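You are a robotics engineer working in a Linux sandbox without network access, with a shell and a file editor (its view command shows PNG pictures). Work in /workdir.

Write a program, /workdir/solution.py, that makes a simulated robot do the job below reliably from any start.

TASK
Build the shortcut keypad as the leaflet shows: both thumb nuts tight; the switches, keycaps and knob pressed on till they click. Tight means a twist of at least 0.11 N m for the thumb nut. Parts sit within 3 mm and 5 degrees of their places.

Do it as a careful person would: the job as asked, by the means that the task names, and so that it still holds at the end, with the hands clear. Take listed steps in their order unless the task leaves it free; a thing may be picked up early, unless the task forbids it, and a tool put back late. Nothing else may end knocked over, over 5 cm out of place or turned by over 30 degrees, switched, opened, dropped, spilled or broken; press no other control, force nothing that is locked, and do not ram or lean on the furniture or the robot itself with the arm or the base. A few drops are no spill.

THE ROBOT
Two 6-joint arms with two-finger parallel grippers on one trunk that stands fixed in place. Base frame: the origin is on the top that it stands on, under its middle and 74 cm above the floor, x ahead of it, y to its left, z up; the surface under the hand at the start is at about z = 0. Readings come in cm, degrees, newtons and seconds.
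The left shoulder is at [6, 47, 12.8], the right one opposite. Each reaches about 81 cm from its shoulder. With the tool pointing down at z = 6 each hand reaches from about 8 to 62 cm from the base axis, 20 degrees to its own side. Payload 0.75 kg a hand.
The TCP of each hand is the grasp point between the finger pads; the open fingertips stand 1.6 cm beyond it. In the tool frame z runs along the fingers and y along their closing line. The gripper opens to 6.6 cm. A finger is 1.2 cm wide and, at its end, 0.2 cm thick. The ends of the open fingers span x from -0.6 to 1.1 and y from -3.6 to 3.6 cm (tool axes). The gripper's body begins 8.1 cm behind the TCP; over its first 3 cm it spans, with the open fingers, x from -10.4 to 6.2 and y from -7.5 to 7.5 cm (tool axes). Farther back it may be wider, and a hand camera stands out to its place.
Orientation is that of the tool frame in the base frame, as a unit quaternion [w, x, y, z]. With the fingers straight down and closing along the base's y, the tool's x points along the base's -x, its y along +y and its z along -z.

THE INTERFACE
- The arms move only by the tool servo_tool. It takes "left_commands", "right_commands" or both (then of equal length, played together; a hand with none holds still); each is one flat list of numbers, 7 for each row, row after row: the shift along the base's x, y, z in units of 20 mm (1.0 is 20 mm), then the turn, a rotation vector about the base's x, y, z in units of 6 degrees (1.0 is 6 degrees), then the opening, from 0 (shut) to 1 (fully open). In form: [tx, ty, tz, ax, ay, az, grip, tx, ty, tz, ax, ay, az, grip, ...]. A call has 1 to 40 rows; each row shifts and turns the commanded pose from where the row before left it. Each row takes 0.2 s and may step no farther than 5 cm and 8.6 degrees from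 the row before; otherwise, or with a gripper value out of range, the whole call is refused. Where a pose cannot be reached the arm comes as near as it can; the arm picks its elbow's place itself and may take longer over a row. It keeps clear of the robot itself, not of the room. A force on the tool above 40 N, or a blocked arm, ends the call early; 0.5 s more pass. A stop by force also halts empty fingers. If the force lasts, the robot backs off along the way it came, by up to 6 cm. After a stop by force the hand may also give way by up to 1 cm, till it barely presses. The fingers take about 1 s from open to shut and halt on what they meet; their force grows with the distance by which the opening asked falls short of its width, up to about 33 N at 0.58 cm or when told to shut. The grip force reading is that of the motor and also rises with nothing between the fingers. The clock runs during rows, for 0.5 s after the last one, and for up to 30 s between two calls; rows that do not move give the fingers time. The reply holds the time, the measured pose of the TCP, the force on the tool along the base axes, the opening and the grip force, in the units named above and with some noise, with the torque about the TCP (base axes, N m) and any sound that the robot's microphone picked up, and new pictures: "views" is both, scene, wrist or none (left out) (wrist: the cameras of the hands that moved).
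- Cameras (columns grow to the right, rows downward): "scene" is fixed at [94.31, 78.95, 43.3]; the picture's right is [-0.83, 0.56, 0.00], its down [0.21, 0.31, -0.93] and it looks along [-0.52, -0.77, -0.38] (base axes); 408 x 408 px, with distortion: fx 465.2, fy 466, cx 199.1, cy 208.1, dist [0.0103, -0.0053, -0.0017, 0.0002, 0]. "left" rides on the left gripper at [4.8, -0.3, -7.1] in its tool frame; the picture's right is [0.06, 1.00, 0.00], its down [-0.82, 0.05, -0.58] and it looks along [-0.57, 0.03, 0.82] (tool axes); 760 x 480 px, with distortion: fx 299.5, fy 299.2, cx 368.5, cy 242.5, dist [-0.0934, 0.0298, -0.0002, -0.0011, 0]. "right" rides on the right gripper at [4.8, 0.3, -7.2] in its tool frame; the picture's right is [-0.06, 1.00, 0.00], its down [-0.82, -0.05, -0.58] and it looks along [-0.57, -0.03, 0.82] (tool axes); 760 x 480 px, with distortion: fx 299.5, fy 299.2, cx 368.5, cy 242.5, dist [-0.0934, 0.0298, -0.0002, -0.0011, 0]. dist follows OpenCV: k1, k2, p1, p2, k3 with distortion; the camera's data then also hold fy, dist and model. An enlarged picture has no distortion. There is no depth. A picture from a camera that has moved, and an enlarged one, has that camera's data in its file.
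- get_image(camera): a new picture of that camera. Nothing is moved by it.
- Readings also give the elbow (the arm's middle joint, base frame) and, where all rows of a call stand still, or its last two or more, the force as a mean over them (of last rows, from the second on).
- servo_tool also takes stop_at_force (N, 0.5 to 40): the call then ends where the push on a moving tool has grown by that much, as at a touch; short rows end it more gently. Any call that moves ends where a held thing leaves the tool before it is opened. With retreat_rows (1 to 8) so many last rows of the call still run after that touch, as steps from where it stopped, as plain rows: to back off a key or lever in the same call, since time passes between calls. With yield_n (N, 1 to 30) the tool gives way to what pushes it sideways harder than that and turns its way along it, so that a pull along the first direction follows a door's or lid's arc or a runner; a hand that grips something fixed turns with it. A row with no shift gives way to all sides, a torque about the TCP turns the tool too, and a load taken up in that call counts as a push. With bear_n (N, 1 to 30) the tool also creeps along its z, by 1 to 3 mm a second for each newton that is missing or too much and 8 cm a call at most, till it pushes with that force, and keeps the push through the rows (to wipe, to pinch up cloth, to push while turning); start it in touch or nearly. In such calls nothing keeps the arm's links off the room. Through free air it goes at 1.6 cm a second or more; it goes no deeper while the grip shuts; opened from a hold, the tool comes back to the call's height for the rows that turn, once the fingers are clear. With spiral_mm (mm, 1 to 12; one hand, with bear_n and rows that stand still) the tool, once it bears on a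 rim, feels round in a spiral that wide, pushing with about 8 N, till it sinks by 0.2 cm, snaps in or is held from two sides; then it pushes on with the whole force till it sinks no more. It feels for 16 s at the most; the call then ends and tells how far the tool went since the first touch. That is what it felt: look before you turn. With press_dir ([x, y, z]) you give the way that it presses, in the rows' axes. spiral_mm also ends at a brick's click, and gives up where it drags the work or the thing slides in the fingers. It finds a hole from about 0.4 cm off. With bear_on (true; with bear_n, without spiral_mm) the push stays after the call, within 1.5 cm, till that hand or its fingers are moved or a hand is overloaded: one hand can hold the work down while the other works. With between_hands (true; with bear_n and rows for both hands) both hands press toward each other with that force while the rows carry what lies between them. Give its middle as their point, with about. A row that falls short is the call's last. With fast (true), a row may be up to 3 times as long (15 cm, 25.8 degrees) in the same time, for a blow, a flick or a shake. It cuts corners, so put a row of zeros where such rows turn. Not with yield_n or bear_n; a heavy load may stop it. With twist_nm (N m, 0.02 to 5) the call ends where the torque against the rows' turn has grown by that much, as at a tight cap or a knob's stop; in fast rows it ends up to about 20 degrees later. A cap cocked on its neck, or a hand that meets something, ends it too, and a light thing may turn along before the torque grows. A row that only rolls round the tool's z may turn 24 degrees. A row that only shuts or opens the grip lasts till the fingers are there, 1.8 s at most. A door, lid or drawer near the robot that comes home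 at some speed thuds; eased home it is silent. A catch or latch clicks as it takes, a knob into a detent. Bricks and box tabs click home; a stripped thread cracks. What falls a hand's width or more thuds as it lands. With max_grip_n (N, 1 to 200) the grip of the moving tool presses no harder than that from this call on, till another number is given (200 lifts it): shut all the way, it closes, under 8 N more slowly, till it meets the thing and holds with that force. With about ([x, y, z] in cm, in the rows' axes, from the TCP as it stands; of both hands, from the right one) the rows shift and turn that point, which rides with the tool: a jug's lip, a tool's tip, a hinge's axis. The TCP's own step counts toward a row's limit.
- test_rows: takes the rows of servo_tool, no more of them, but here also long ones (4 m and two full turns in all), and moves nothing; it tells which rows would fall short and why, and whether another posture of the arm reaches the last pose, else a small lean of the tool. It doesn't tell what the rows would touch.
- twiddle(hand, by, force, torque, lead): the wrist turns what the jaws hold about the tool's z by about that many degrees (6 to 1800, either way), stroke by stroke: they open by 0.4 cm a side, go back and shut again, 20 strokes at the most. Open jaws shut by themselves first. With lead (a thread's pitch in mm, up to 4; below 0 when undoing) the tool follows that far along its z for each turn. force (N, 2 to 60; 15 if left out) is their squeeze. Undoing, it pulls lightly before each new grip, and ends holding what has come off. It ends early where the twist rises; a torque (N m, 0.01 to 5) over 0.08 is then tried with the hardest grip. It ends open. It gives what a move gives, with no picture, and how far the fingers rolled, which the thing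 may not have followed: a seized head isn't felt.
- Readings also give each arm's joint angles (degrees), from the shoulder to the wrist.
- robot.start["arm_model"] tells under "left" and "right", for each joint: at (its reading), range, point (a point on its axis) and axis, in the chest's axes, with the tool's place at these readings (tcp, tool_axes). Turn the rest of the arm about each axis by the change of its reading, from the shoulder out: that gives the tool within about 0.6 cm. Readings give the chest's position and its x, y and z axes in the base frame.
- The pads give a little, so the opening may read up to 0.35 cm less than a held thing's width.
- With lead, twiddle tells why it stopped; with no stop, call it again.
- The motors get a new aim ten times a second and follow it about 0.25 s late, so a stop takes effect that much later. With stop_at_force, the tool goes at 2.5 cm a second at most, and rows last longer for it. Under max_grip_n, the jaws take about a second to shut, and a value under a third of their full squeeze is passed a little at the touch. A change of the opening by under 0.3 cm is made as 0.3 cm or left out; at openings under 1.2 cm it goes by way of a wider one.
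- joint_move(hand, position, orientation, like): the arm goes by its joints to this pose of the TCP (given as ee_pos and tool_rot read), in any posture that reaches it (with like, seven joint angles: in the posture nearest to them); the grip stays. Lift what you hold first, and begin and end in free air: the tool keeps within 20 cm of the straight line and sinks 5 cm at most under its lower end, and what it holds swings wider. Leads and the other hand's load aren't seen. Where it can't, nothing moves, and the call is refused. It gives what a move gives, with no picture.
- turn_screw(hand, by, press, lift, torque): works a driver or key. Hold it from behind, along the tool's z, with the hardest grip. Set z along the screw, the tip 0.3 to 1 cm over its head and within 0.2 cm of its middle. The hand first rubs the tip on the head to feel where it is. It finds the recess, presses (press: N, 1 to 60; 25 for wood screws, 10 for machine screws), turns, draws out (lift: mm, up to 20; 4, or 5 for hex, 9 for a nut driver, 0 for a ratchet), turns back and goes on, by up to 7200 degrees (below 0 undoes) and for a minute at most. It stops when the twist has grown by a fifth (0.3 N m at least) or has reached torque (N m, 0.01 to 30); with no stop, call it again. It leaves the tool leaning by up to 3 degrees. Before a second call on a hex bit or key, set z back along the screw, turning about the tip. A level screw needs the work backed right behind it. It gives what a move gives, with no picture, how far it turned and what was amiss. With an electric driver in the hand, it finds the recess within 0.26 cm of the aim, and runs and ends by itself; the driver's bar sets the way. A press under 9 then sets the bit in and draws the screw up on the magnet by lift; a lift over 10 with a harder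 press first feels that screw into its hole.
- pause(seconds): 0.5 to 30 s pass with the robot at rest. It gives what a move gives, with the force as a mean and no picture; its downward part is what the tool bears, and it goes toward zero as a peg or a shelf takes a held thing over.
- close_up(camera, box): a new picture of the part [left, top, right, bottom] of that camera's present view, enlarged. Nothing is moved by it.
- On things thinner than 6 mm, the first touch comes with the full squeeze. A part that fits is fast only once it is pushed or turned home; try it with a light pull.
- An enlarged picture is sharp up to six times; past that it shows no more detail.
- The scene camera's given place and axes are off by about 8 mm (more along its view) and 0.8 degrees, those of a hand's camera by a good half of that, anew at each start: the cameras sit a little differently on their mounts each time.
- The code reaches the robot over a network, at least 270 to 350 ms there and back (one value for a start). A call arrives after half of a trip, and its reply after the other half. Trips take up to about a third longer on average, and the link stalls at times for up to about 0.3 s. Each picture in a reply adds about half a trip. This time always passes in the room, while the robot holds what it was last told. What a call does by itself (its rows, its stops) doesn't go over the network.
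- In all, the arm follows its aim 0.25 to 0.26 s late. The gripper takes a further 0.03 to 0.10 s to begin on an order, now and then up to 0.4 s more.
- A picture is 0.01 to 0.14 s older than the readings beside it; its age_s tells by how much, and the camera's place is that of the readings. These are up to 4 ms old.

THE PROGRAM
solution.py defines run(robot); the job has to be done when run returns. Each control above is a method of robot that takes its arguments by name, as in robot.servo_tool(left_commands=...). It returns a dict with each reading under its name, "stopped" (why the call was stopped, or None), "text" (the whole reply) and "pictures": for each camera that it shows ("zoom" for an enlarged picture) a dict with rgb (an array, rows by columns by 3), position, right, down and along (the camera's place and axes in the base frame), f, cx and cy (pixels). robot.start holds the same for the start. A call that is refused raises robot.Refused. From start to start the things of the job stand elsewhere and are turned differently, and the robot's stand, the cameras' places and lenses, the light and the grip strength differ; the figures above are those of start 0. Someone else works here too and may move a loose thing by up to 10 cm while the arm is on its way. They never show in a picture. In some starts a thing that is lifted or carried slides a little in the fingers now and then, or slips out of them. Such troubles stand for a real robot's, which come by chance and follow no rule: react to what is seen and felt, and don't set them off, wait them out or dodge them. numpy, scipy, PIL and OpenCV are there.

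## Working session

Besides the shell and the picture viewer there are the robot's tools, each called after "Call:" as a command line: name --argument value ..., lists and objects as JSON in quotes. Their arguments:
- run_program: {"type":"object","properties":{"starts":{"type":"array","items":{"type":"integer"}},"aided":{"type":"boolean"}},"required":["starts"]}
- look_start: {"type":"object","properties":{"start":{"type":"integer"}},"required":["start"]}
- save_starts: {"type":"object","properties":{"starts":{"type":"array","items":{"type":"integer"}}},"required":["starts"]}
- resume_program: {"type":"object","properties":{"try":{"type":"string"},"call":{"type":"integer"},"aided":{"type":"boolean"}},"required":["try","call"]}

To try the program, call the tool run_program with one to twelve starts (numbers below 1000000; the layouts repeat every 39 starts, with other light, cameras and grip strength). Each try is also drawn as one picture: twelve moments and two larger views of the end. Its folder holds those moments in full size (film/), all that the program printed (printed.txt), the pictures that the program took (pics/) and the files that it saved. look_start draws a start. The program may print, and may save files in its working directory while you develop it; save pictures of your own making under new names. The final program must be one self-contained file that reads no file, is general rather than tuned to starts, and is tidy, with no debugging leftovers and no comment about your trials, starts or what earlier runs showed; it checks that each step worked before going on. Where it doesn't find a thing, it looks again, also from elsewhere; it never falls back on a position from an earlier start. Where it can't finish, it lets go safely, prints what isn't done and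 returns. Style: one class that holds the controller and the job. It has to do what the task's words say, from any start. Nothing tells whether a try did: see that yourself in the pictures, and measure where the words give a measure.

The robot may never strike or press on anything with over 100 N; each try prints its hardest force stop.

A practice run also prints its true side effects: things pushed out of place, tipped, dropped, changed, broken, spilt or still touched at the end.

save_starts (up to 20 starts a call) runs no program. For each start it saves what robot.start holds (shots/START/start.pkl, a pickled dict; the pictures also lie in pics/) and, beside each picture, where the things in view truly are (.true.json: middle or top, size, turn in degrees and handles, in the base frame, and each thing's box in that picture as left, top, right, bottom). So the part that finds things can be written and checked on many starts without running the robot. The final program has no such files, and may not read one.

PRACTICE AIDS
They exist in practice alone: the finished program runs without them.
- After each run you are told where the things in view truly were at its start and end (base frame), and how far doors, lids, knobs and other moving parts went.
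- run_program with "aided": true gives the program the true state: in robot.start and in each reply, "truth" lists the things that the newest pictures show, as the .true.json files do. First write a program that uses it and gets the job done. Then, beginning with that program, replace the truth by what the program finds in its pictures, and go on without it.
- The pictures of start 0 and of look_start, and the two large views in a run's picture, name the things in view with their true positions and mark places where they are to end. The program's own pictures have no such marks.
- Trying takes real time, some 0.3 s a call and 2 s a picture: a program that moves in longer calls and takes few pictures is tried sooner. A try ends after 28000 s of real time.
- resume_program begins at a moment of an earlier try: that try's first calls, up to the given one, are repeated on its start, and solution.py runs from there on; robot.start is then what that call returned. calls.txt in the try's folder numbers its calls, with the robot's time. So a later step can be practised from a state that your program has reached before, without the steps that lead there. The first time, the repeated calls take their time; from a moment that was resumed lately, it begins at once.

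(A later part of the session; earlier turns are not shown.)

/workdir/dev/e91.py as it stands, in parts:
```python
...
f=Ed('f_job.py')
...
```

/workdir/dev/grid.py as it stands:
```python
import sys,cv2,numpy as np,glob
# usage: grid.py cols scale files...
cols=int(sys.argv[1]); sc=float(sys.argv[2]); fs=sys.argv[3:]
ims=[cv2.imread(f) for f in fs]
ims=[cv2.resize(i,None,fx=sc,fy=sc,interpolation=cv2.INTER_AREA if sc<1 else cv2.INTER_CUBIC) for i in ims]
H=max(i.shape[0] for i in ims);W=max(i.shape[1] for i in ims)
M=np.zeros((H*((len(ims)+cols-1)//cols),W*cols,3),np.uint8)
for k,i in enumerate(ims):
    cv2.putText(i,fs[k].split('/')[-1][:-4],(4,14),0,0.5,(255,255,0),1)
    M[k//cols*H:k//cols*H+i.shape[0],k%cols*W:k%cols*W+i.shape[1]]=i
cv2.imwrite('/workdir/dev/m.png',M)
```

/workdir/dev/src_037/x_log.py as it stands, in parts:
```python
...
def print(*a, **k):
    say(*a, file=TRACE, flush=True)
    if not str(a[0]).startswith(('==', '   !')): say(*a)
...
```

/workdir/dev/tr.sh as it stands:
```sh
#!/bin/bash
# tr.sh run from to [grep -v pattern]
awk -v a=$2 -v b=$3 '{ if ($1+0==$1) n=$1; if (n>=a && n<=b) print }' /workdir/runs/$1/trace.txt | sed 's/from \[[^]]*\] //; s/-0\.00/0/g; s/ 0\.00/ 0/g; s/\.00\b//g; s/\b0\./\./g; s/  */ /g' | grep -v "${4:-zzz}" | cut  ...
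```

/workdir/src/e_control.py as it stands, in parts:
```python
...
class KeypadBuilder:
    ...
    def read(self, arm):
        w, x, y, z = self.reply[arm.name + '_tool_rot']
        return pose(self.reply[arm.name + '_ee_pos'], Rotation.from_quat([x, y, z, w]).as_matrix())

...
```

View /workdir/dev/m.png

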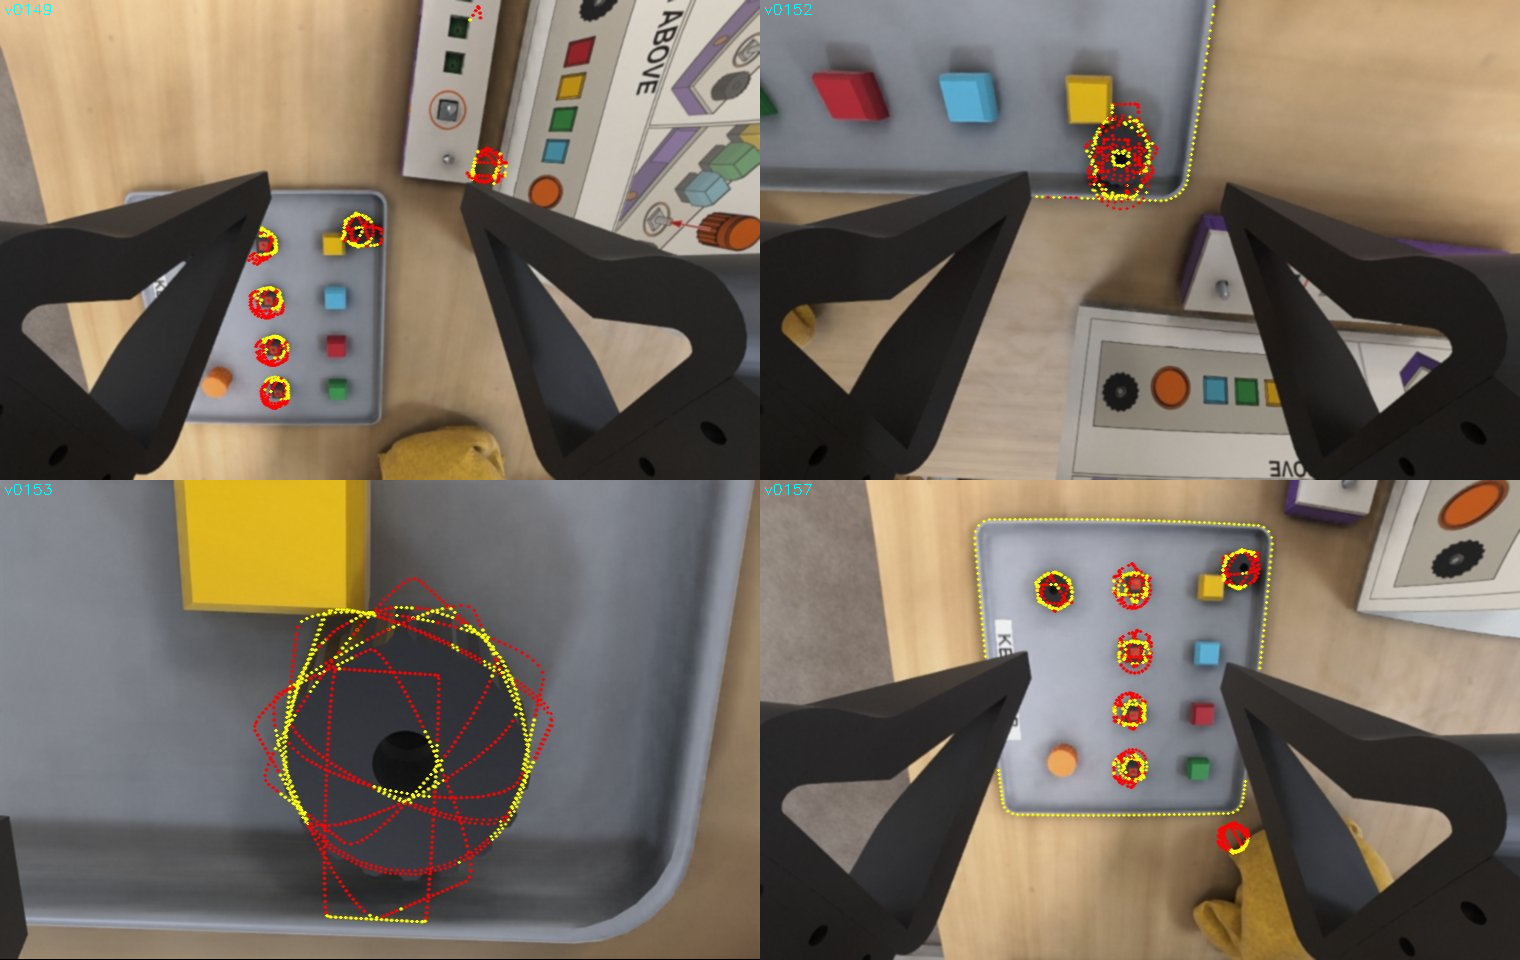

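```bash
cd /workdir; W=170 dev/tr.sh 038_start92 597 640 '> mv\|level \[\|choose_grasp' | head -70
```

```text
DROP yellow 597 [34.65 25.55 7.80]
Setback with the yellow keycap: the yellow keycap slipped out of the fingers.
 598 1192.9 recover
 598 1192.9 release left 2
 601 1198.8 bring_case 3
 601 1198.8 press_on yellow -3
 601 1198.8 find_part left yellow
 603 1203.1 . fit yellow [32.55 35.41 .17 .01 -.02 58.55] share .09 n 7 true [43.8, 16.9, 4.6] 86.0 1 d [-11.25 18.51]
 603 1203.1 . fit yellow [32.87 35.74 .22 -.02 0 117.72] share .08 n 12 true [43.8, 16.9, 4.6] 86.0 1 d [-10.93 18.84]
 603 1203.1 . fit yellow [28.31 36.92 .17 .01 -.03 117.46] share .31 n 13 true [43.8, 16.9, 4.6] 86.0 1 d [-15.49 20.02]
 603 1203.1 . fit yellow [26.33 40.95 .20 .01 -.01 60.39] share .36 n 12 true [43.8, 16.9, 4.6] 86.0 1 d [-17.47 24.05]
 603 1203.1 spot_part view yellow [33.83 24.79 .20] 22 -> None
 603 1203.1 . fit yellow [36.33 35.82 2.32 .02 .03 149.76] share .35 n 20 true [43.8, 16.9, 4.6] 86.0 1 d [-7.47 18.92]
 603 1203.1 spot_part view yellow [33.83 24.79 2.30] 15 -> None
 605 1210.7 . fit yellow [31.78 35.46 .18 0 .03 117.38] share .08 n 12 true [43.8, 16.9, 4.6] 86.0 1 d [-12.02 18.56]
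 605 1210.7 . fit yellow [31.71 35.75 .22 -.01 -.01 179.33] share 0 n 8 true [43.8, 16.9, 4.6] 86.0 1 d [-12.09 18.85]
 605 1210.7 . fit yellow [36.85 37.19 .21 -.02 -.01 55.31] share .31 n 17 true [43.8, 16.9, 4.6] 86.0 1 d [-6.95 20.29]
 605 1210.7 . fit yellow [40.86 45.10 .20 .01 0 82.38] share .31 n 14 true [43.8, 16.9, 4.6] 86.0 1 d [-2.94 28.20]
 605 1210.7 . fit yellow [29.37 36.40 .21 -.01 -.01 114.01] share .31 n 18 true [43.8, 16.9, 4.6] 86.0 1 d [-14.43 19.50]
 605 1210.7 spot_part view yellow [33.83 24.79 .20] 22 -> None
 605 1210.7 . fit yellow [29.69 35.33 2.32 0 -.01 58.19] share .35 n 21 true [43.8, 16.9, 4.6] 86.0 1 d [-14.11 18.43]
 605 1210.7 spot_part view yellow [33.83 24.79 2.30] 15 -> None
 607 1219.2 . fit yellow [28.23 3.51 .24 .06 .01 51.65] share .33 n 17 true [43.8, 16.9, 4.6] 86.0 1 d [-15.57 -13.39]
 607 1219.2 . fit yellow [28.28 3.58 .25 0 -.02 111.78] share .25 n 12 true [43.8, 16.9, 4.6] 86.0 1 d [-15.52 -13.32]
 607 1219.2 spot_part view yellow [33.83 24.79 .20] 22 -> None
 607 1219.2 spot_part view yellow [33.83 24.79 2.30] 15 -> None
 609 1226.9 . fit tray [51.13 23.79 .18 -.04 -.35 86.09] share .98 n 177 true [50.9, 23.8, .6] 86.0 0 d [.23 -.01]
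 609 1226.9 . fit yellow [56.97 30.46 .44 -.01 0 115.35] share .37 n 10 true [43.8, 16.9, 4.6] 86.0 1 d [13.17 13.56]
 609 1226.9 . fit yellow [57.01 30.43 .44 .02 .01 173.96] share .59 n 12 true [43.8, 16.9, 4.6] 86.0 1 d [13.21 13.53]
 609 1226.9 . fit yellow [37.10 37.64 .53 -.02 -.01 52.81] share .33 n 16 true [43.8, 16.9, 4.6] 86.0 1 d [-6.70 20.74]
 609 1226.9 . fit yellow [37.29 37.56 .48 0 .01 116.77] share .36 n 13 true [43.8, 16.9, 4.6] 86.0 1 d [-6.51 20.66]
 609 1226.9 spot_part view yellow [51.03 23.80 .45] 22 -> None
 611 1231.8 . fit tray [51.03 23.85 .05 .27 -.10 85.93] share .99 n 175 true [50.9, 23.8, .6] 86.0 0 d [.13 .05]
 611 1231.8 . fit yellow [57.01 30.34 .46 -.01 0 115.96] share .53 n 11 true [43.8, 16.9, 4.6] 86.0 1 d [13.21 13.44]
 611 1231.8 . fit yellow [57.04 30.34 .46 0 .01 174.10] share .44 n 8 true [43.8, 16.9, 4.6] 86.0 1 d [13.24 13.44]
 611 1231.8 . fit yellow [32.05 34.84 .44 .01 0 56.46] share 1 n 3 true [43.8, 16.9, 4.6] 86.0 1 d [-11.75 17.94]
 611 1231.8 . fit yellow [31.90 34.87 .47 0 -.01 115.89] share 1 n 2 true [43.8, 16.9, 4.6] 86.0 1 d [-11.90 17.97]
 611 1231.8 . fit yellow@90 [32.01 34.81 .44 .02 -.01 175.58] share .67 n 3 true [43.8, 16.9, 4.6] 86.0 1 d [-11.79 17.91]
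 611 1231.8 . fit yellow@90 [31.94 34.72 .44 .02 -.01 -63.93] share .67 n 4 true [43.8, 16.9, 4.6] 86.0 1 d [-11.86 17.82]
 611 1231.8 . fit yellow@90 [32.16 34.89 .43 .01 0 -3.34] share 1 n 2 true [43.8, 16.9, 4.6] 86.0 1 d [-11.64 17.99]
 611 1231.8 . fit yellow@113 [32.10 34.97 .45 0 0 55.94] share 1 n 1 true [43.8, 16.9, 4.6] 86.0 1 d [-11.70 18.07]
 611 1231.8 . fit yellow@113 [32.04 34.91 .45 .01 -.01 175.26] share .67 n 4 true [43.8, 16.9, 4.6] 86.0 1 d [-11.76 18.01]
 611 1231.8 . fit yellow@113 [31.95 34.70 .44 .02 -.01 -124.39] share .67 n 4 true [43.8, 16.9, 4.6] 86.0 1 d [-11.85 17.80]
 611 1231.8 . fit yellow@113 [31.96 34.78 .45 .01 -.01 -64.61] share .67 n 3 true [43.8, 16.9, 4.6] 86.0 1 d [-11.84 17.88]
 611 1231.8 . fit yellow@113 [31.97 34.90 .47 0 -.01 -4.90] share 1 n 2 true [43.8, 16.9, 4.6] 86.0 1 d [-11.83 18]
 611 1231.8 spot_part view yellow [51 23.77 .45] 22 -> None
 613 1237.3 . fit tray [51.01 23.71 -.11 -.44 .06 86.23] share .93 n 162 true [50.9, 23.8, .6] 86.0 0 d [.11 -.09]
 613 1237.3 . fit yellow [56.64 30.63 .48 0 .01 118.58] share .40 n 10 true [43.8, 16.9, 4.6] 86.0 1 d [12.84 13.73]
 613 1237.3 . fit yellow [56.45 30.43 .44 -.03 .01 171.28] share .58 n 14 true [43.8, 16.9, 4.6] 86.0 1 d [12.65 13.53]
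 613 1237.3 . fit yellow@90 [56.45 30.19 .42 .01 0 -127.23] share .89 n 8 true [43.8, 16.9, 4.6] 86.0 1 d [12.65 13.29]
 613 1237.3 . fit yellow@90 [56.57 30.29 .43 0 0 55.22] share .75 n 8 true [43.8, 16.9, 4.6] 86.0 1 d [12.77 13.39]
 613 1237.3 spot_part view yellow [51.03 23.83 .45] 22 -> None
 615 1244.6 . fit tray [51 23.89 .07 .66 -.26 85.91] share .97 n 145 true [50.9, 23.8, .6] 86.0 0 d [.10 .09]
 615 1244.6 . fit yellow [57.26 30.26 .45 -.01 0 61.56] share .56 n 14 true [43.8, 16.9, 4.6] 86.0 1 d [13.46 13.36]
 615 1244.6 . fit yellow [57.14 30.51 .45 -.02 0 114.34] share .50 n 12 true [43.8, 16.9, 4.6] 86.0 1 d [13.34 13.61]
 615 1244.6 spot_part view yellow [50.92 23.70 .45] 22 -> None
 617 1250.6 . fit yellow [22.99 18.56 .30 -.02 .03 60.18] share 1 n 26 true [43.8, 16.9, 4.6] 86.0 1 d [-20.81 1.66]
 617 1250.6 . fit yellow [22.83 18.57 .18 0 -.04 125.85] share .40 n 17 true [43.8, 16.9, 4.6] 86.0 1 d [-20.97 1.67]
 617 1250.6 . fit yellow@90 [23.04 18.59 .14 -.09 .05 60.45] share .89 n 22 true [43.8, 16.9, 4.6] 86.0 1 d [-20.76 1.69]
 617 1250.6 . fit yellow@90 [23 18.53 .16 -.08 .06 -119.79] share .94 n 22 true [43.8, 16.9, 4.6] 86.0 1 d [-20.80 1.63]
 617 1250.6 . fit yellow@113 [22.89 18.32 .21 .01 0 60.17] share .67 n 13 true [43.8, 16.9, 4.6] 86.0 1 d [-20.91 1.42]
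 617 1250.6 . fit yellow@113 [23.06 18.64 .16 .03 .01 -119.34] share 1 n 20 true [43.8, 16.9, 4.6] 86.0 1 d [-20.74 1.74]
 617 1250.6 . fit yellow@180 [23.06 18.67 .24 -.06 .05 60.35] share 1 n 25 true [43.8, 16.9, 4.6] 86.0 1 d [-20.74 1.77]
 617 1250.6 . fit yellow [25.94 41.05 .18 .01 .02 109.08] share .50 n 19 true [43.8, 16.9, 4.6] 86.0 1 d [-17.86 24.15]
 617 1250.6 . fit yellow [25.88 40.95 .17 .03 .01 -173.33] share .56 n 15 true [43.8, 16.9, 4.6] 86.0 1 d [-17.92 24.05]
 617 1250.6 . fit yellow [24.16 49.08 .20 .01 0 54.56] share .50 n 13 true [43.8, 16.9, 4.6] 86.0 1 d [-19.64 32.18]
 617 1250.6 . fit yellow [24.16 49.12 .20 0 -.02 112.09] share .38 n 16 true [43.8, 16.9, 4.6] 86.0 1 d [-19.64 32.22]
 617 1250.6 . fit yellow [40.48 42.41 .19 -.02 0 66.25] share .44 n 17 true [43.8, 16.9, 4.6] 86.0 1 d [-3.32 25.51]
 617 1250.6 . fit yellow [25.67 43.19 .17 -.01 .07 -178.83] share .50 n 18 true [43.8, 16.9, 4.6] 86.0 1 d [-18.13 26.29]
 617 1250.6 . fit yellow [28.23 36.96 .20 .02 -.02 117.27] share .35 n 18 true [43.8, 16.9, 4.6] 86.0 1 d [-15.57 20.06]
```

```bash
cd /workdir; grep -n "Setback" runs/038_start56/trace.txt | cut -c1-100; grep -n "Setback" runs/038_start60/trace.txt | cut -c1-100
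```

```text
518:Setback with the thumb nut: the thumb nut does not go onto its seat.
592:Setback with the thumb nut: the case is not where it was expected.
636:Setback with the thumb nut: the thumb nut is not where it seemed to be.
710:Setback with the thumb nut: the thumb nut is not where it seemed to be.
777:Setback with the thumb nut: the thumb nut is not where it seemed to be.
1512:Setback with the knob: the knob does not go onto its seat.
1587:Setback with the knob: the knob does not go onto its seat.
503:Setback with the thumb nut: the thumb nut does not go onto its seat.
569:Setback with the thumb nut: the case is not where it was expected.
638:Setback with the thumb nut: the left hand was stopped (stopped in row 7 (left hand): the held th
1069:Setback with the red keycap: the red keycap slipped out of the fingers.
```

```bash
cd /workdir/dev; python3 grid.py 2 1 ../runs/038_start92/v0{603,605,607,617}.jpg; tail -5 ../runs/038_start92/trace.txt; ls ../runs/038_start92 | grep -v '^v0\|^v1\|^state'
```

```text
 768 1812.2   > mv l [28.35 36.13 10.00 0.28 0.71 -129.90] err [-0.01 -0.04 0.03 -0.11 -0.05 -0.00] F [0.7, -1.1, -2.7] sp 8.0
Stopped, as the yellow keycap could not be mounted. Not mounted: yellow keycap, green keycap, blue keycap, knob.
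 769 1818.8  > mv l [42.33 36.00 16.60 0.00 -0.00 0.00] err [-0.10 0.09 -0.04 -0.01 -0.14 0.19] F [1.1, -0.7, -0.5] sp 14.5
== state 769 end t 1818.8
mounted 10 cpu 286
calls.txt
film
film.png
log.pkl
pics
printed.txt
solution.py
trace.txt
```

View /workdir/dev/m.png

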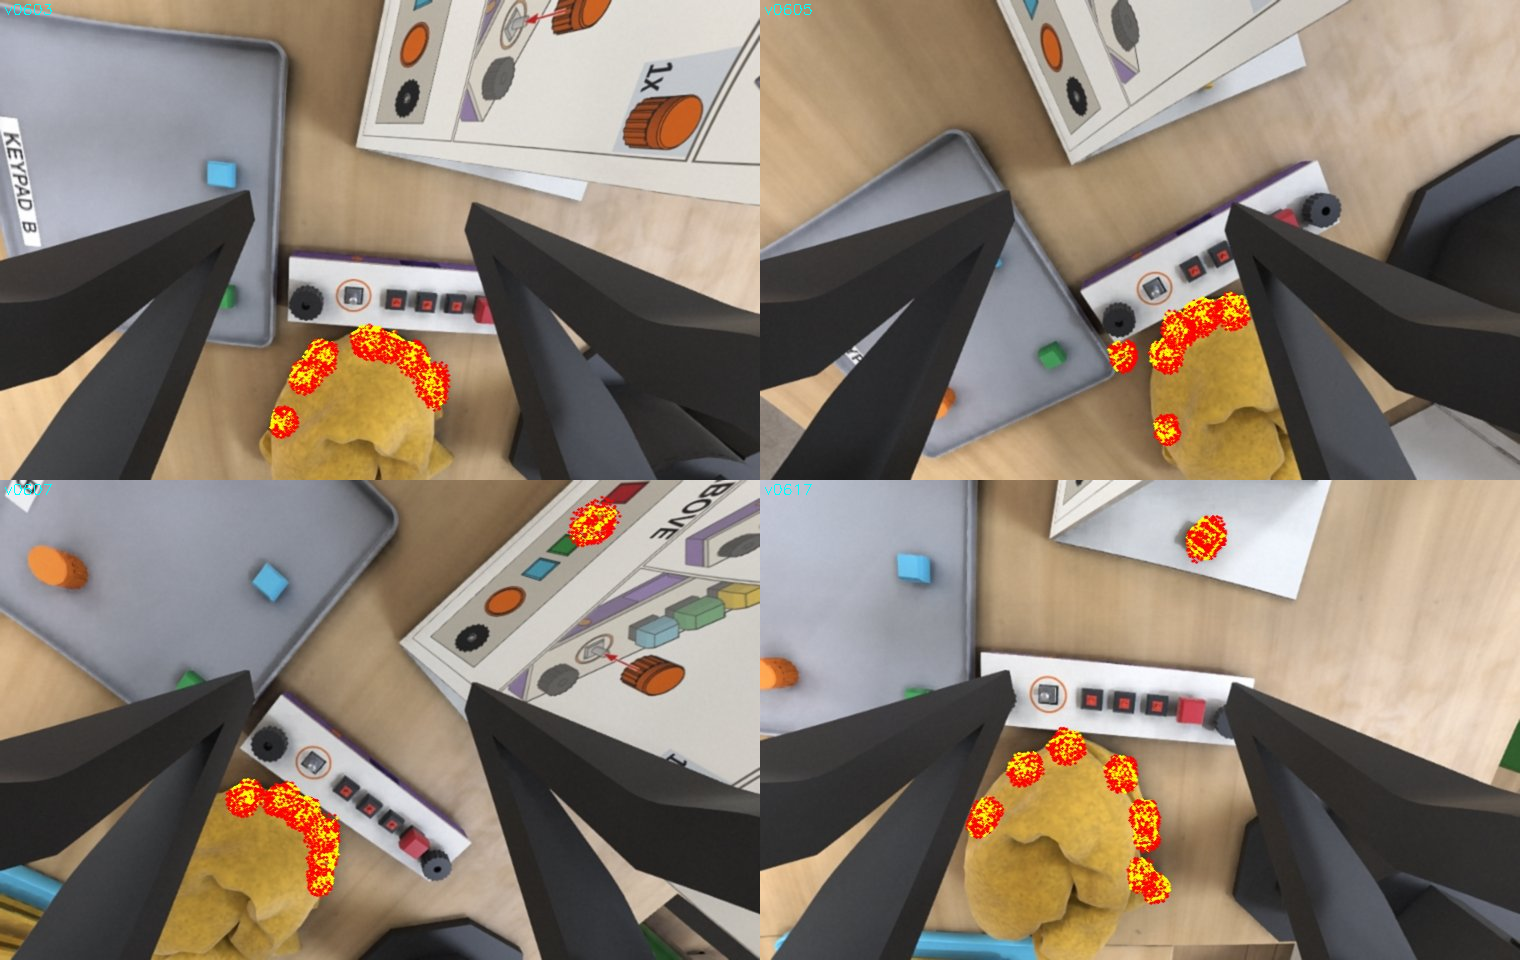

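```bash
cd /workdir; sed -n 478,600p runs/038_start56/trace.txt | grep -v "level \[\|nut@\|choose_grasp" | sed 's/from \[[^]]*\] //; s/-0\.00/0/g; s/ 0\.00/ 0/g; s/\.00\b//g; s/\b0\./\./g; s/  */ /g' | cut -c1-175 | grep -v "share \.[0-4]" | head -90
```

```text
 353 694.6 . fit case+plate+jaws [39.05 2.38 -.03 -.10 -.08 86.23] share .85 n 183 true [39.1, 2.1, 1.6] 86.0 0 d [-.05 .28]
 354 699.2 > mv r [38 -5.95 5.95 -.64 .35 86.25] err [.12 -.17 -.32 -.55 .10 -.21] F [5.6, 6.1, -.1] sp 5.4 load z 3.99
 355 699.2 . held nut True share 1 n 106 moved [0 0 0 0 0 0] at [38.09 -6.34 3.99 -.54 .10 86.03] true [38.2, -6.6, 4.6] 86.0 1 d [-.11 .26]
 356 699.2 . fit case+plate+jaws [39.03 2.43 -.03 .21 -.03 86.23] share .89 n 213 true [39.1, 2.1, 1.6] 86.0 0 d [-.07 .33]
 356 699.2 lower_on right [-8.60 .50 0 0 0 0]
 360 709.6 > st r [37.99 -5.93 5.25 -.65 .35 86.24] True (-1.2 1.2 -1.3 .0) (-.8 .8 -.9 .0) (.6 .0 -.6 .0) (-.0 -.1 .3 .0) F [2.7, 1.7, .0] sp 5.5
 361 711.8 > mv r [37.99 -5.93 4.25 -.65 .35 86.24] err [.06 0 .41 -.10 .12 .20] F [2.2, 3.8, 15.1] sp 5.8 load z 3.01
 362 711.8 . held nut True share .99 n 105 moved [0 0 0 0 0 0] at [38.02 -6.14 3.02 -.10 .11 86.43] true [38.1, -6.5, 3.5] 87.0 0 d [-.08 .36]
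 363 711.8 . fit case+plate+jaws [39.09 2.46 -.04 .03 -.04 86.60] share .87 n 220 true [39.2, 2.1, 1.6] 87.0 0 d [-.11 .36]
 363 711.8 is_centred right [-8.60 .50 0 0 0 0] -> False
 364 716.1 > mv r [38.10 -5.89 5.85 -.65 .35 86.61] err [.06 .01 -.06 -.13 .31 -.17] F [2.5, 3.9, -1.7] sp 5.3 load z 4.14
 365 716.1 . held nut True share 1 n 106 moved [0 0 0 0 .01 0] at [38.12 -6.09 4.13 -.13 .31 86.43] true [38.3, -6.4, 4.6] 87.0 3 d [-.18 .31]
 366 716.1 . fit case+plate+jaws [39.13 2.31 .58 -3.16 .14 86.91] share .84 n 209 true [39.2, 2.0, 2.2] 87.0 3 d [-.07 .31]
 370 726.5 > st r [38.19 -6.04 5.25 -.64 .34 86.93] True (.4 -.2 -1.8 .0) (1.7 1.1 3.3 .0) (.7 -.0 -.5 .0) (-.1 -.4 -.3 .0) F [4.6, 6.3, -.1] sp 5.5
 371 728.5 > mv r [38.19 -6.04 4.25 -.64 .34 86.93] err [.04 -.04 .47 -.14 0 0] F [2.3, 1.4, 15.6] sp 5.7 load z 3.07
 372 728.5 . held nut True share .99 n 105 moved [0 0 0 0 0 0] at [38.20 -6.29 3.08 -.14 -.01 86.92] true [38.3, -6.6, 3.5] 87.0 0 d [-.10 .31]
 373 728.5 . fit case+plate+jaws [39.18 2.33 .04 .14 -.11 87.15] share .87 n 223 true [39.2, 1.9, 1.6] 87.0 0 d [-.02 .43]
 373 728.5 is_centred right [-8.60 .50 0 0 0 0] -> False
 374 732.8 > mv r [38.27 -6.04 5.85 -.65 .34 87.16] err [.10 -.02 -.33 -.03 .19 -.15] F [9.3, 11.2, -.3] sp 5.3 load z 3.87
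 375 732.8 . held nut True share 1 n 105 moved [-.01 0 0 0 .01 0] at [38.34 -6.28 3.87 -.04 .19 87] true [38.5, -6.6, 4.3] 88.0 2 d [-.16 .32]
 376 732.8 . fit case+plate+jaws [39.23 2.19 .43 -2.54 .07 87.62] share .85 n 211 true [39.3, 1.9, 2.0] 88.0 2 d [-.07 .29]
 381 745.3 > st r [38.33 -6.06 5.25 -.64 .34 87.63] True (-.2 -1.2 -1.8 -.1) (.3 -.7 1.2 -.1) (.4 -.3 1.5 .0) (-1.2 -1.4 -2.7 -.1) (.2 -.5 .3 -.1) F [5.6, 7.3, -.4] sp 5.4
 382 747.5 > mv r [38.33 -6.06 4.25 -.64 .34 87.63] err [-.08 -.13 .44 .05 .11 -.13] F [4.1, 4.4, 14.9] sp 5.6 load z 3.04
 383 747.5 . held nut True share .99 n 105 moved [0 0 0 0 0 0] at [38.22 -6.40 3.04 .05 .11 87.49] true [38.4, -6.7, 3.5] 88.0 0 d [-.18 .30]
 384 747.5 . fit case+plate+jaws [39.16 2.21 -.04 -.01 .03 87.38] share .87 n 220 true [39.2, 1.8, 1.6] 87.0 0 d [-.04 .41]
 384 747.5 is_centred right [-8.60 .50 0 0 0 0] -> False
 385 751.9 > mv r [38.23 -6.03 5.85 -.64 .34 87.39] err [-.11 .06 -.03 -.03 0 -.06] F [6.9, 10.3, -.7] sp 5.3 load z 4.17
 386 751.9 . held nut True share .94 n 100 moved [0 0 0 0 0 0] at [38.10 -6.18 4.17 -.04 0 87.32] true [38.3, -6.5, 4.6] 88.0 3 d [-.20 .32]
 387 751.9 . fit case+plate+jaws [39.09 2.22 .59 -3.22 .01 87.07] share .84 n 207 true [39.2, 2.0, 2.1] 87.0 3 d [-.11 .22]
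 389 758.4 > st r [38.24 -6.25 5.25 -.64 .34 87.08] True (-1.3 .1 -1.7 .3) (.1 .3 .4 .0) F [-4.0, -3.2, -5.1] sp 5.6
 390 760.6 > mv r [38.24 -6.25 4.25 -.64 .34 87.08] err [-.04 -.08 .51 .05 -.09 .01] F [3.1, 3.6, 13.6] sp 5.9 load z 3.11
 391 762.7 > mv r [38.24 -6.25 5.85 -.64 .34 87.08] err [.16 .16 .21 .04 -.25 .02] F [6.4, 8.6, .8] sp 5.5 load z 4.41
 392 762.7 . held nut True share .98 n 104 moved [.01 0 0 0 0 0] at [38.38 -6.30 4.41 .04 -.25 87.08] true [38.5, -6.6, 4.8] 89.0 4 d [-.12 .30]
 393 762.7 . fit case+plate+jaws [39.24 2.05 .72 -4.14 -.13 87.86] share .83 n 204 true [39.3, 1.8, 2.3] 88.0 4 d [-.06 .25]
Setback with the thumb nut: the thumb nut does not go onto its seat.
 393 762.7 recover
 393 762.7 set_down right [38.75 -1.96 2.38 0 0 86.27]
 394 769.5 > mv r [38.77 -1.75 4.73 -.63 .35 86.28] err [-.06 -.18 -.09 -.24 .12 -.21] F [-8.7, -12.2, -6.7] sp 1.9 load z 2.99
 396 773.6 > st r [38.77 -1.75 4.53 -.63 .35 86.28] True (.9 .0 4.0 -.1) (1.8 -1.0 -.4 .1) F [-3.4, -3.4, -4.7] sp 2.0
 397 775.7 > mv r [38.77 -1.75 3.88 -.63 .35 86.28] err [.21 -.14 -.03 .16 .02 -.30] F [3.9, .6, 2.7] sp 2.1 load z 2.20
 397 775.7 release right 4
 399 780.4 > mv r [38.98 -1.89 7.83 -.47 .21 85.98] err [-.06 .03 .31 .33 -.01 .24] F [-2.2, -4.3, -2.6] sp 1.3
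 400 782.6 > mv r [38.92 -1.86 10 -.14 .20 86.22] err [-.03 -.03 -.31 -.24 .08 .17] F [9.1, 13.2, 2.8] sp .8
 400 782.6 bring_case 2
 400 782.6 screw_on (-8.60,.50)
 400 782.6 start_nut (-8.60,.50) None
 400 782.6 find_part left nut
 401 788.2 > mv r [42.33 -36 16.60 0 0 0] err [.03 -.07 .81 .57 -1.61 -.05] F [-1.7, -1.3, -1.3] sp 14.5
 402 793.1 > mv l [26.84 2.38 16.60 0 0 -20] err [.14 -.12 -.19 .23 .20 .10] F [-1.0, .2, -.3] sp 2.6
 403 793.1 . fit nut [40.85 -4.41 .20 0 0 93.50] share 0 n 0 true [39.1, -2.5, 3.6] 91.0 0 d [1.75 -1.91]
 403 793.1 spot_part view nut [38.75 -1.96 .20] 22 -> None
 403 793.1 . fit nut [39.18 -3.84 2.31 -.01 .01 93.50] share 1 n 26 true [39.1, -2.5, 3.6] 91.0 0 d [.08 -1.34]
 403 793.1 . fit nut [24.67 -6.47 2.29 0 -.01 93.50] share .50 n 13 true [39.1, -2.5, 3.6] 91.0 0 d [-14.43 -3.97]
 403 793.1 . fit nut [25.17 -4.71 2.32 .01 -.01 93.50] share .50 n 13 true [39.1, -2.5, 3.6] 91.0 0 d [-13.93 -2.21]
 403 793.1 spot_part view nut [38.75 -1.96 2.30] 15 -> [39.19 -3.84 2.30 0 0 93.50]
 404 800.9 > mv l [39.13 -2.87 8.20 -24.95 -1.53 93.50] err [.02 .07 -.09 -.04 -.11 -.11] F [3.2, -3.5, 1.2] sp 2.9
 405 800.9 . fit case+plate+jaws [39.74 5.25 .05 -.44 .61 87.99] share .99 n 230 true [39.8, 6.0, 1.6] 89.0 0 d [-.06 -.75]
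 405 800.9 . fit nut [38.94 -3.17 2.43 .01 .02 93.50] share 1 n 24 true [39.1, -2.5, 3.6] 91.0 0 d [-.16 -.67]
 405 800.9 spot_part view nut [39.19 -3.84 2.30] 2.50 -> [38.93 -3.16 2.30 0 0 93.50]
 406 800.9 . fit nut [38.95 -3.17 2.68 .21 .33 93.50] share 1 n 144 true [39.1, -2.5, 3.6] 91.0 0 d [-.15 -.67]
 406 800.9 study left nut [39.19 -3.84 2.30 0 0 93.50] [0 0 0] -> (nut,[38.95 -3.17 2.68 0 0 93.50])
 406 800.9 pick left nut [38.95 -3.17 2.68 0 0 93.50] [.98 0 1.90 0 25 0]
 407 805.1 > mv l [38.89 -2.20 9.58 -24.95 -1.53 93.50] err [-.03 .03 -.80 .56 -.04 0] F [4.9, -6.3, .1] sp 4.3
 408 805.1 . fit case+plate+jaws [39.93 5.45 -.01 .48 -.07 87.94] share 1 n 208 true [39.8, 6.0, 1.6] 89.0 0 d [.13 -.55]
 408 805.1 . fit nut [39.05 -3.12 2.72 0 .01 93.50] share 1 n 24 true [39.1, -2.5, 3.6] 91.0 0 d [-.05 -.62]
 409 805.1 . fit nut [39.08 -3.09 2.83 -.04 .03 93.50] share 1 n 162 true [39.1, -2.5, 3.6] 91.0 0 d [-.02 -.59]
 410 808.5 > mv l [39.02 -2.12 6.73 -24.95 -1.53 93.50] err [-.11 .09 .09 -.26 .01 -.08] F [-1.3, 1.1, -1.3] sp 3.0
 411 808.5 . fit case+plate+jaws [39.80 5.29 -.01 -.41 .11 88.10] share .99 n 221 true [39.8, 6.0, 1.6] 89.0 0 d [0 -.71]
 411 808.5 . fit nut [38.98 -3.17 2.84 .01 -.01 93.50] share 1 n 24 true [39.1, -2.5, 3.6] 91.0 0 d [-.12 -.67]
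 412 808.5 . fit nut [38.96 -3.16 2.88 0 -.03 93.50] share 1 n 164 true [39.1, -2.5, 3.6] 91.0 0 d [-.14 -.66]
 413 811.9 > mv l [38.90 -2.19 4.78 -24.95 -1.53 93.50] err [.01 -.05 .05 -.26 -.01 -.01] F [2.1, -1.5, 4.3] sp 2.3
 413 811.9 > st l [38.90 -2.19 4.78 -24.95 -1.53 93.50] True F [2.1, -1.5, 4.3] sp 2.3
 414 813.5 clasp nut 2.39 F [1.2, 1.5, 5.9]
 415 815.9 > mv l [38.90 -2.19 9.28 -24.95 -1.53 93.50] err [-.12 .10 -.93 .73 .37 .15] F [3.6, -3.4, -1.9] sp 4.1 load z 6.49
 416 815.9 . held nut True share .98 n 103 moved [.06 0 0 0 .02 0] at [38.82 -2.97 6.48 .82 .38 93.66] true [39.0, -2.4, 7.2] 89.0 12 d [-.18 -.57]
 417 818.9 > mv l [38.44 -5.25 7.85 -25.07 .95 87.84] err [.25 .22 -.22 .23 -.11 .19] F [5.9, -6.5, -1.1] sp 1.7 load z 5.77
 418 818.9 . held nut True share 1 n 105 moved [.01 0 0 -.01 0 0] at [38.66 -5.93 5.77 .22 -.12 88.04] true [38.8, -5.4, 6.4] 83.0 9 d [-.14 -.53]
Setback with the thumb nut: the case is not where it was expected.
 419 818.9 recover
 419 818.9 set_down left [38.96 -3.16 2.88 0 0 93.50]
 420 823.8 > mv l [38.91 -2.26 5.44 -25.03 -1.52 93.49] err [-.24 -.07 .09 -.44 .04 -.09] F [-3.1, 1.9, -4.4] sp 2.3 load z 3.67
 421 825.8 > st l [38.91 -2.26 5.24 -25.03 -1.52 93.49] True (.6 -1.2 -.8 .1) F [6.8, -9.4, -1.5] sp 2.3
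 422 827.8 > mv l [38.91 -2.26 4.59 -25.03 -1.52 93.49] err [-.11 -.11 .16 -.28 .07 .07] F [2.7, -1.8, 6.3] sp 2.3 load z 2.89
 422 827.8 release left 4
 424 831.8 > mv l [38.80 -2.28 8.54 -25.21 -1.57 93.65] err [.06 -.09 .70 -.74 -.44 -.07] F [-1.8, .4, .0] sp 3.9
 425 833.8 > mv l [38.86 -2.37 10 -25.95 -1.96 93.49] err [.07 .02 -.17 0 -.12 .19] F [6.9, -8.7, 1.5] sp 4.6
```

```bash
cd /workdir/dev; cat t42.py; cat ../src/b_shapes.py | sed -n 60,140p
```

```text
import pickle,re,glob,sys,numpy as np
part=sys.argv[2]; TN=dict(nut='thumb nut',knob='volume knob',switch='key switch')
for p in sorted(glob.glob(f'/workdir/runs/{sys.argv[1]}*/')):
    L=pickle.load(open(p+'log.pkl','rb')); T=open(p+'trace.txt').read().split('\n')
    def th(n,name):
        t=L[n-1][2].get('truth'); t=t['things'] if isinstance(t,dict) else t or []
        return [x for x in t if name in x['name']]
    held=None; on=False
    for i,l in enumerate(T):
        if ' pick ' in l: held=l.split()[4]; tilt=l.split('[')[2].split()[4]; on=False
        if ' lower_on ' in l: on=held==part; seat=np.array(l.split('[')[1].split()[:2],float)
        if ' release ' in l or 'recover' in l: on=False
        if on and '> mv' in l and '> st' in T[i-1]:
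            n=int(l.split()[0]); o=''
            for k in (n-1,n):
                c=th(k,'keypad case')[0]; y=np.radians(c['yaw']); R=np.array([[np.cos(y),np.sin(y)],[-np.sin(y),np.cos(y)]])
                ts=[(R@(np.array(t['centre'][:2])-c['centre'][:2])-seat,t) for t in th(k,TN.get(part,part))]
                if not ts: continue
                d,t=min(ts,key=lambda a:np.linalg.norm(a[0])); o+=' | d %5.2f %5.2f zc %.1f tilt %s'%(*d,t['centre'][2],t['tilt'])
            print(p.split('/')[-2][9:],n,l.split()[4],tilt[:2],'z',l.split('load z')[1],'Fz',re.search(r'F \[.*?, .*?, (.*?)\]',l)[1],o)


def board_shape():
    return [block('green', (-9.58, 9.58), (-2.13, 2.13), (0, 0.16)),
            *(mark('green', circle(0.69, 0.16, x, y, 12), hole=True) for x, y in STUDS),
            *(mark('green', circle(0.3, 0.16, x, 0, 8), hole=True) for x in KEYS.values()),
            solid('grey', oblong(1.2, 1.2, 0.16, DIAL), oblong(1.2, 1.2, 0.9, DIAL), silent=True),
            solid('grey', circle(0.6, 0.9, DIAL, 0, 12), circle(0.6, 1.78, DIAL, 0, 12), silent=True)]


def plate_shape():
    return [block('white', (-10.2, 10.2), (-2.695, 2.695), (0, 0.5), silent=True), mark('white', oblong(20.4, 5.39, 0.5)),
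            *(mark('white', oblong(1.425, 1.425, 0.5, x), hole=True) for x in (*KEYS.values(), DIAL)),
            *(mark('white', circle(0.68, 0.5, x, y, 12), hole=True) for x, y in STUDS)]


def finger_shape(side):
    """One finger about its inner face: the blade that shows as an outline, and the knuckle that only hides things."""
    blade = np.vstack([oblong(1.0, 0.175, 1.6, 0.333, 0.08), oblong(4.96, 2.61, -5.4, -0.29, 2.025)])
    knuckle = [(x, y, z) for x in (-3, 2.3) for y, z in ((1.3, -1.2), (4, -2), (5, -7), (1.3, -7))]
    return [solid('dark', blade * (1, side, 1)), solid('dark', np.multiply(knuckle, (1, side, 1)), silent=True)]


FINGERS = {side: finger_shape(side) for side in (-1, 1)}
SHAPES = dict(
    case=case_shape(), board=board_shape(), plate=plate_shape(),
    weight=[solid('brass', oblong(11, 1.6, 0), oblong(11, 1.6, 0.94), oblong(10.88, 1.48, 1.0))],
    tray=[solid('grey', rounded(23.4, 21.4, 1.27, 0), rounded(24, 22, 1.27, 1.16), hollow=True)],
    leaflet=[solid('grey', oblong(42, 19.3, 0, -21, 9.65), oblong(42, 0.2, 26.5, -21, 13.6))],
    nut=[solid('dark', circle(2.43, 0.4), circle(2.43, 1.4), rough=0.07)],
    knob=[solid('orange', circle(2.4, 0), circle(2.4, 1.6), circle(2.2, 1.7), rough=0.05)],
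    switch=[solid('dark', oblong(1.35, 1.35, 0), oblong(1.35, 1.35, 0.5)),
            solid('dark', oblong(1.558, 1.558, 0.5), oblong(1.558, 1.558, 0.834), oblong(1.243, 1.243, 1.105), creases=True),
            mark('red', oblong(0.72, 0.72, 1.13)), block('red', (-0.2, 0.2), (-0.2, 0.2), (1.1, 1.5), silent=True)],
    **{colour: [solid(colour, oblong(1.766, 1.766, 0), oblong(1.766, 1.766, 0.79), oblong(1.446, 1.446, 1.172), creases=True)]
       for colour in KEYS})
FALLEN_SHAPES = dict(SHAPES, switch=[solid('dark', oblong(1.1, 1.1, 0), oblong(1.39, 1.39, 0.15), oblong(1.39, 1.39, 0.5), creases=True),
                                     *SHAPES['switch'][1:]])  # the bevel of its foot shows only when it has fallen


def hiding(shape):
    """A shape that covers what lies behind it but has no outline of its own to be fitted."""
    return [Record(**{**vars(piece), 'edges': piece.edges[:0]}) for piece in shape]


def tipped(shape, angle):
    """A shape turned over about y, with its frame again in the middle under it."""
    rotation = turn((0, np.radians(angle), 0))
    points = corners(shape) @ rotation.T
    shift = -np.array([points[:, 0].min() + points[:, 0].max(), 0, 2 * points[:, 2].min()]) / 2
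    return [Record(**{**vars(piece), 'points': piece.points @ rotation.T + shift,
                      'planes': None if piece.planes is None else piece.planes @ inv(pose(shift, rotation)),
                      'edges': piece.edges @ rotation.T + np.outer((1, 1, 0, 0, 1), shift)}) for piece in shape]


def corners(shape):
    return np.vstack([piece.points for piece in shape])


def jaws(tool, opening):
    return [(shape, tool @ flat(0, side * opening / 2)) for side, shape in FINGERS.items()]
```

```bash
cd /workdir/dev; cat > t77.py <<'E'
import pickle,re,glob,sys,numpy as np
# every probe of a round part: reading z, visual z after sight, truth
part=sys.argv[1]; TN=dict(nut='thumb nut',knob='volume knob',switch='key switch'); rows=[]
for p in sorted(sum((glob.glob(f'/workdir/runs/{r}_*/') for r in sys.argv[2:]),[])):
    L=pickle.load(open(p+'log.pkl','rb')); T=open(p+'trace.txt').read().split('\n')
    def th(n,name):
        t=L[n-1][2].get('truth'); t=t['things'] if isinstance(t,dict) else t or []
        return [x for x in t if name in x['name']]
    held=None; on=False
    for i,l in enumerate(T):
        if ' pick ' in l: held=l.split()[4]; on=False
        if ' lower_on ' in l: on=held==part; seat=np.array(l.split('[')[1].split()[:2],float); k=0
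        if ' release ' in l or 'recover' in l: on=False
        if on and '> mv' in l and '> st' in T[i-1]:
            n=int(l.split()[0]); c=th(n,'keypad case')
            if not c: continue
            c=c[0]; y=np.radians(c['yaw']); R=np.array([[np.cos(y),np.sin(y)],[-np.sin(y),np.cos(y)]])
            ts=[(R@(np.array(t['centre'][:2])-c['centre'][:2])-seat,t) for t in th(n,TN.get(part,part))]
            if not ts: continue
            d,t=min(ts,key=lambda a:np.linalg.norm(a[0])); z=float(l.split('load z')[1]); vis=None; ver=None
            for m in T[i+1:i+7]:
                if '> mv' in m: break
                if '. held' in m: hz=float(m.split('at [')[1].split()[2])
                if '. fit case' in m and vis is None: vis=hz-float(m.split('[')[1].split()[2])
                if 'is_centred' in m: ver=m.split()[-1]
            rows.append((p.split('/')[-2],n,l.split()[4],k,z,vis,ver,t['centre'][2],np.round(d,1),re.search(r'F \[.*?, .*?, (.*?)\]',l)[1],t['tilt'])); k+=1
pickle.dump(rows,open('probe_%s.pkl'%part,'wb'))
from collections import defaultdict
G=defaultdict(list)
for r in rows: G[(r[7],r[2])].append(r)
for k in sorted(G):
    z=np.array([r[4] for r in G[k]]); v=np.array([r[5] for r in G[k] if r[5]])
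    print(k,len(z),'read %.2f sd %.2f [%.2f %.2f]'%(z.mean(),z.std(),z.min(),z.max()),'vis',len(v),*(['%.2f sd %.2f [%.2f %.2f]'%(v.mean(),v.std(),v.min(),v.max())] if len(v) else []),'first',sum(r[3]==0 for r in G[k]),'true',sum(r[6]=='True' for r in G[k]))
E
python3 t77.py nut 033 036 037 038; python3 t77.py knob 033 036 037 038
```

```text
(3.3, 'l') 1 read 2.64 sd 0.00 [2.64 2.64] vis 1 2.60 sd 0.00 [2.60 2.60] first 0 true 0
(3.5, 'l') 13 read 2.96 sd 0.06 [2.81 3.03] vis 13 2.95 sd 0.06 [2.80 3.03] first 11 true 13
(3.5, 'r') 18 read 3.01 sd 0.07 [2.81 3.11] vis 17 3.01 sd 0.06 [2.82 3.08] first 12 true 10
(3.6, 'l') 59 read 2.90 sd 0.09 [2.73 3.17] vis 58 2.89 sd 0.07 [2.71 3.04] first 44 true 58
(3.6, 'r') 3 read 2.83 sd 0.04 [2.77 2.88] vis 3 2.87 sd 0.07 [2.80 2.96] first 3 true 3
(3.7, 'l') 3 read 3.03 sd 0.04 [3.00 3.08] vis 2 2.94 sd 0.05 [2.89 2.99] first 1 true 2
(3.8, 'l') 11 read 3.18 sd 0.05 [3.09 3.27] vis 0 first 8 true 0
(3.9, 'l') 32 read 3.25 sd 0.10 [3.03 3.48] vis 1 3.07 sd 0.00 [3.07 3.07] first 14 true 1
(4.0, 'l') 1 read 2.55 sd 0.00 [2.55 2.55] vis 1 3.16 sd 0.00 [3.16 3.16] first 0 true 0
(4.1, 'l') 1 read 2.62 sd 0.00 [2.62 2.62] vis 1 2.91 sd 0.00 [2.91 2.91] first 1 true 1
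(3.5, 'l') 1 read 3.20 sd 0.00 [3.20 3.20] vis 1 3.15 sd 0.00 [3.15 3.15] first 0 true 0
(3.6, 'l') 1 read 2.78 sd 0.00 [2.78 2.78] vis 1 2.77 sd 0.00 [2.77 2.77] first 1 true 1
(3.7, 'l') 8 read 2.95 sd 0.10 [2.86 3.20] vis 8 2.95 sd 0.18 [2.83 3.43] first 5 true 7
(3.8, 'l') 17 read 3.02 sd 0.04 [2.94 3.12] vis 17 2.98 sd 0.03 [2.93 3.06] first 11 true 17
(3.9, 'l') 10 read 3.09 sd 0.04 [3.02 3.16] vis 10 3.06 sd 0.04 [2.98 3.11] first 8 true 10
(4.0, 'l') 2 read 3.08 sd 0.04 [3.05 3.12] vis 2 3.06 sd 0.06 [3.00 3.11] first 1 true 2
(4.1, 'l') 8 read 3.35 sd 0.04 [3.26 3.41] vis 1 3.28 sd 0.00 [3.28 3.28] first 6 true 1
(4.2, 'l') 48 read 3.41 sd 0.05 [3.28 3.50] vis 1 3.29 sd 0.00 [3.29 3.29] first 17 true 1
(4.3, 'l') 3 read 3.52 sd 0.10 [3.42 3.66] vis 0 first 1 true 0
```

```bash
cd /workdir/dev; python3 - <<'E'
import pickle,numpy as np
rows=pickle.load(open('probe_nut.pkl','rb')); seq=[]
for r in rows:
    if r[3]==0: seq.append([])
    seq[-1].append(r)
for s in seq:
    if len(s)>1: print(s[0][0],s[0][1],s[0][2],' '.join('%.2f/%.1f(%.1f,%.1f)'%(r[4],r[7],*r[8]) for r in s))
E
```

```text
033_start22 155 l 3.24/3.8(-0.1,0.1) 2.55/4.0(-0.4,0.0) 2.64/3.3(3.3,0.2) 2.94/3.6(-0.0,0.0)
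033_start24 296 l 3.08/3.7(-0.1,0.0) 3.23/3.9(-0.1,0.0) 2.89/3.6(-0.1,0.1)
033_start25 407 l 3.17/3.8(-0.1,-0.0) 3.29/3.9(-0.3,-0.1) 3.20/3.8(0.0,-0.0) 3.30/3.9(-0.4,-0.2)
033_start25 467 l 3.17/3.6(0.0,0.1) 3.43/3.9(-0.3,-0.2) 3.48/3.9(-0.3,-0.4) 3.47/3.9(-0.5,0.1)
033_start25 524 l 3.26/3.9(-0.3,-0.0) 3.24/3.9(-0.1,-0.1) 3.20/3.8(0.1,0.1) 3.25/3.9(-0.4,0.1)
033_start26 308 l 3.32/3.9(-0.4,-0.0) 3.27/3.8(-0.1,0.0) 2.98/3.6(-0.0,0.0)
033_start28 264 l 3.13/3.8(-0.1,-0.1) 2.85/3.6(-0.1,-0.1)
033_start29 281 l 3.17/3.8(-0.2,-0.0) 3.01/3.7(-0.1,0.0)
033_start31 288 l 3.15/3.8(-0.1,-0.1) 3.20/3.9(-0.1,-0.0) 2.90/3.6(-0.1,0.1)
033_start33 146 l 3.26/3.9(-0.1,-0.3) 2.87/3.6(0.0,-0.0)
036_start36 146 l 3.18/3.9(-0.2,0.0) 3.14/3.9(-0.2,0.0) 2.78/3.6(-0.0,0.1)
036_start36 312 l 3.27/3.9(-0.3,-0.2) 3.27/3.9(-0.3,-0.2) 2.94/3.6(-0.0,-0.1)
036_start39 292 l 3.33/3.9(-0.1,-0.2) 3.32/3.9(0.1,-0.0) 3.32/3.9(0.2,-0.1) 3.30/3.9(-0.1,-0.3)
036_start79 267 l 3.27/3.9(-0.2,-0.1) 2.95/3.6(-0.0,-0.1)
037_start128 149 l 3.26/3.9(-0.1,-0.3) 3.00/3.7(-0.0,0.1)
037_start41 291 l 3.32/3.9(-0.3,-0.1) 2.94/3.6(0.0,-0.0)
037_start44 278 l 3.14/3.8(-0.2,-0.1) 2.91/3.6(-0.1,-0.0)
037_start46 292 l 3.09/3.8(-0.1,-0.1) 2.96/3.5(-0.0,-0.1)
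037_start53 165 l 3.14/3.9(-0.2,-0.2) 3.03/3.9(-0.0,-0.2)
038_start47 304 l 3.28/3.9(-0.3,-0.2) 2.95/3.6(0.0,-0.0)
038_start54 173 l 3.10/3.9(-0.3,-0.2) 3.09/3.9(-0.0,-0.1) 2.74/3.6(-0.0,0.0)
038_start54 322 l 3.26/3.9(-0.1,-0.3) 3.26/3.9(-0.3,-0.2) 2.96/3.5(0.0,-0.1)
038_start56 361 r 3.01/3.5(-0.0,0.1) 3.07/3.5(0.1,-0.0) 3.04/3.5(0.1,-0.1) 3.11/3.5(-0.0,-0.1)
038_start57 277 l 3.26/3.8(-0.1,-0.1) 2.97/3.6(0.0,-0.1)
038_start60 134 l 3.09/3.9(-0.2,0.0) 3.11/3.9(-0.1,0.0) 2.74/3.6(0.0,0.0)
038_start60 299 r 3.04/3.5(-0.0,-0.0) 3.05/3.5(-0.0,-0.0) 3.06/3.5(-0.0,-0.1) 3.07/3.5(-0.0,0.0)
```

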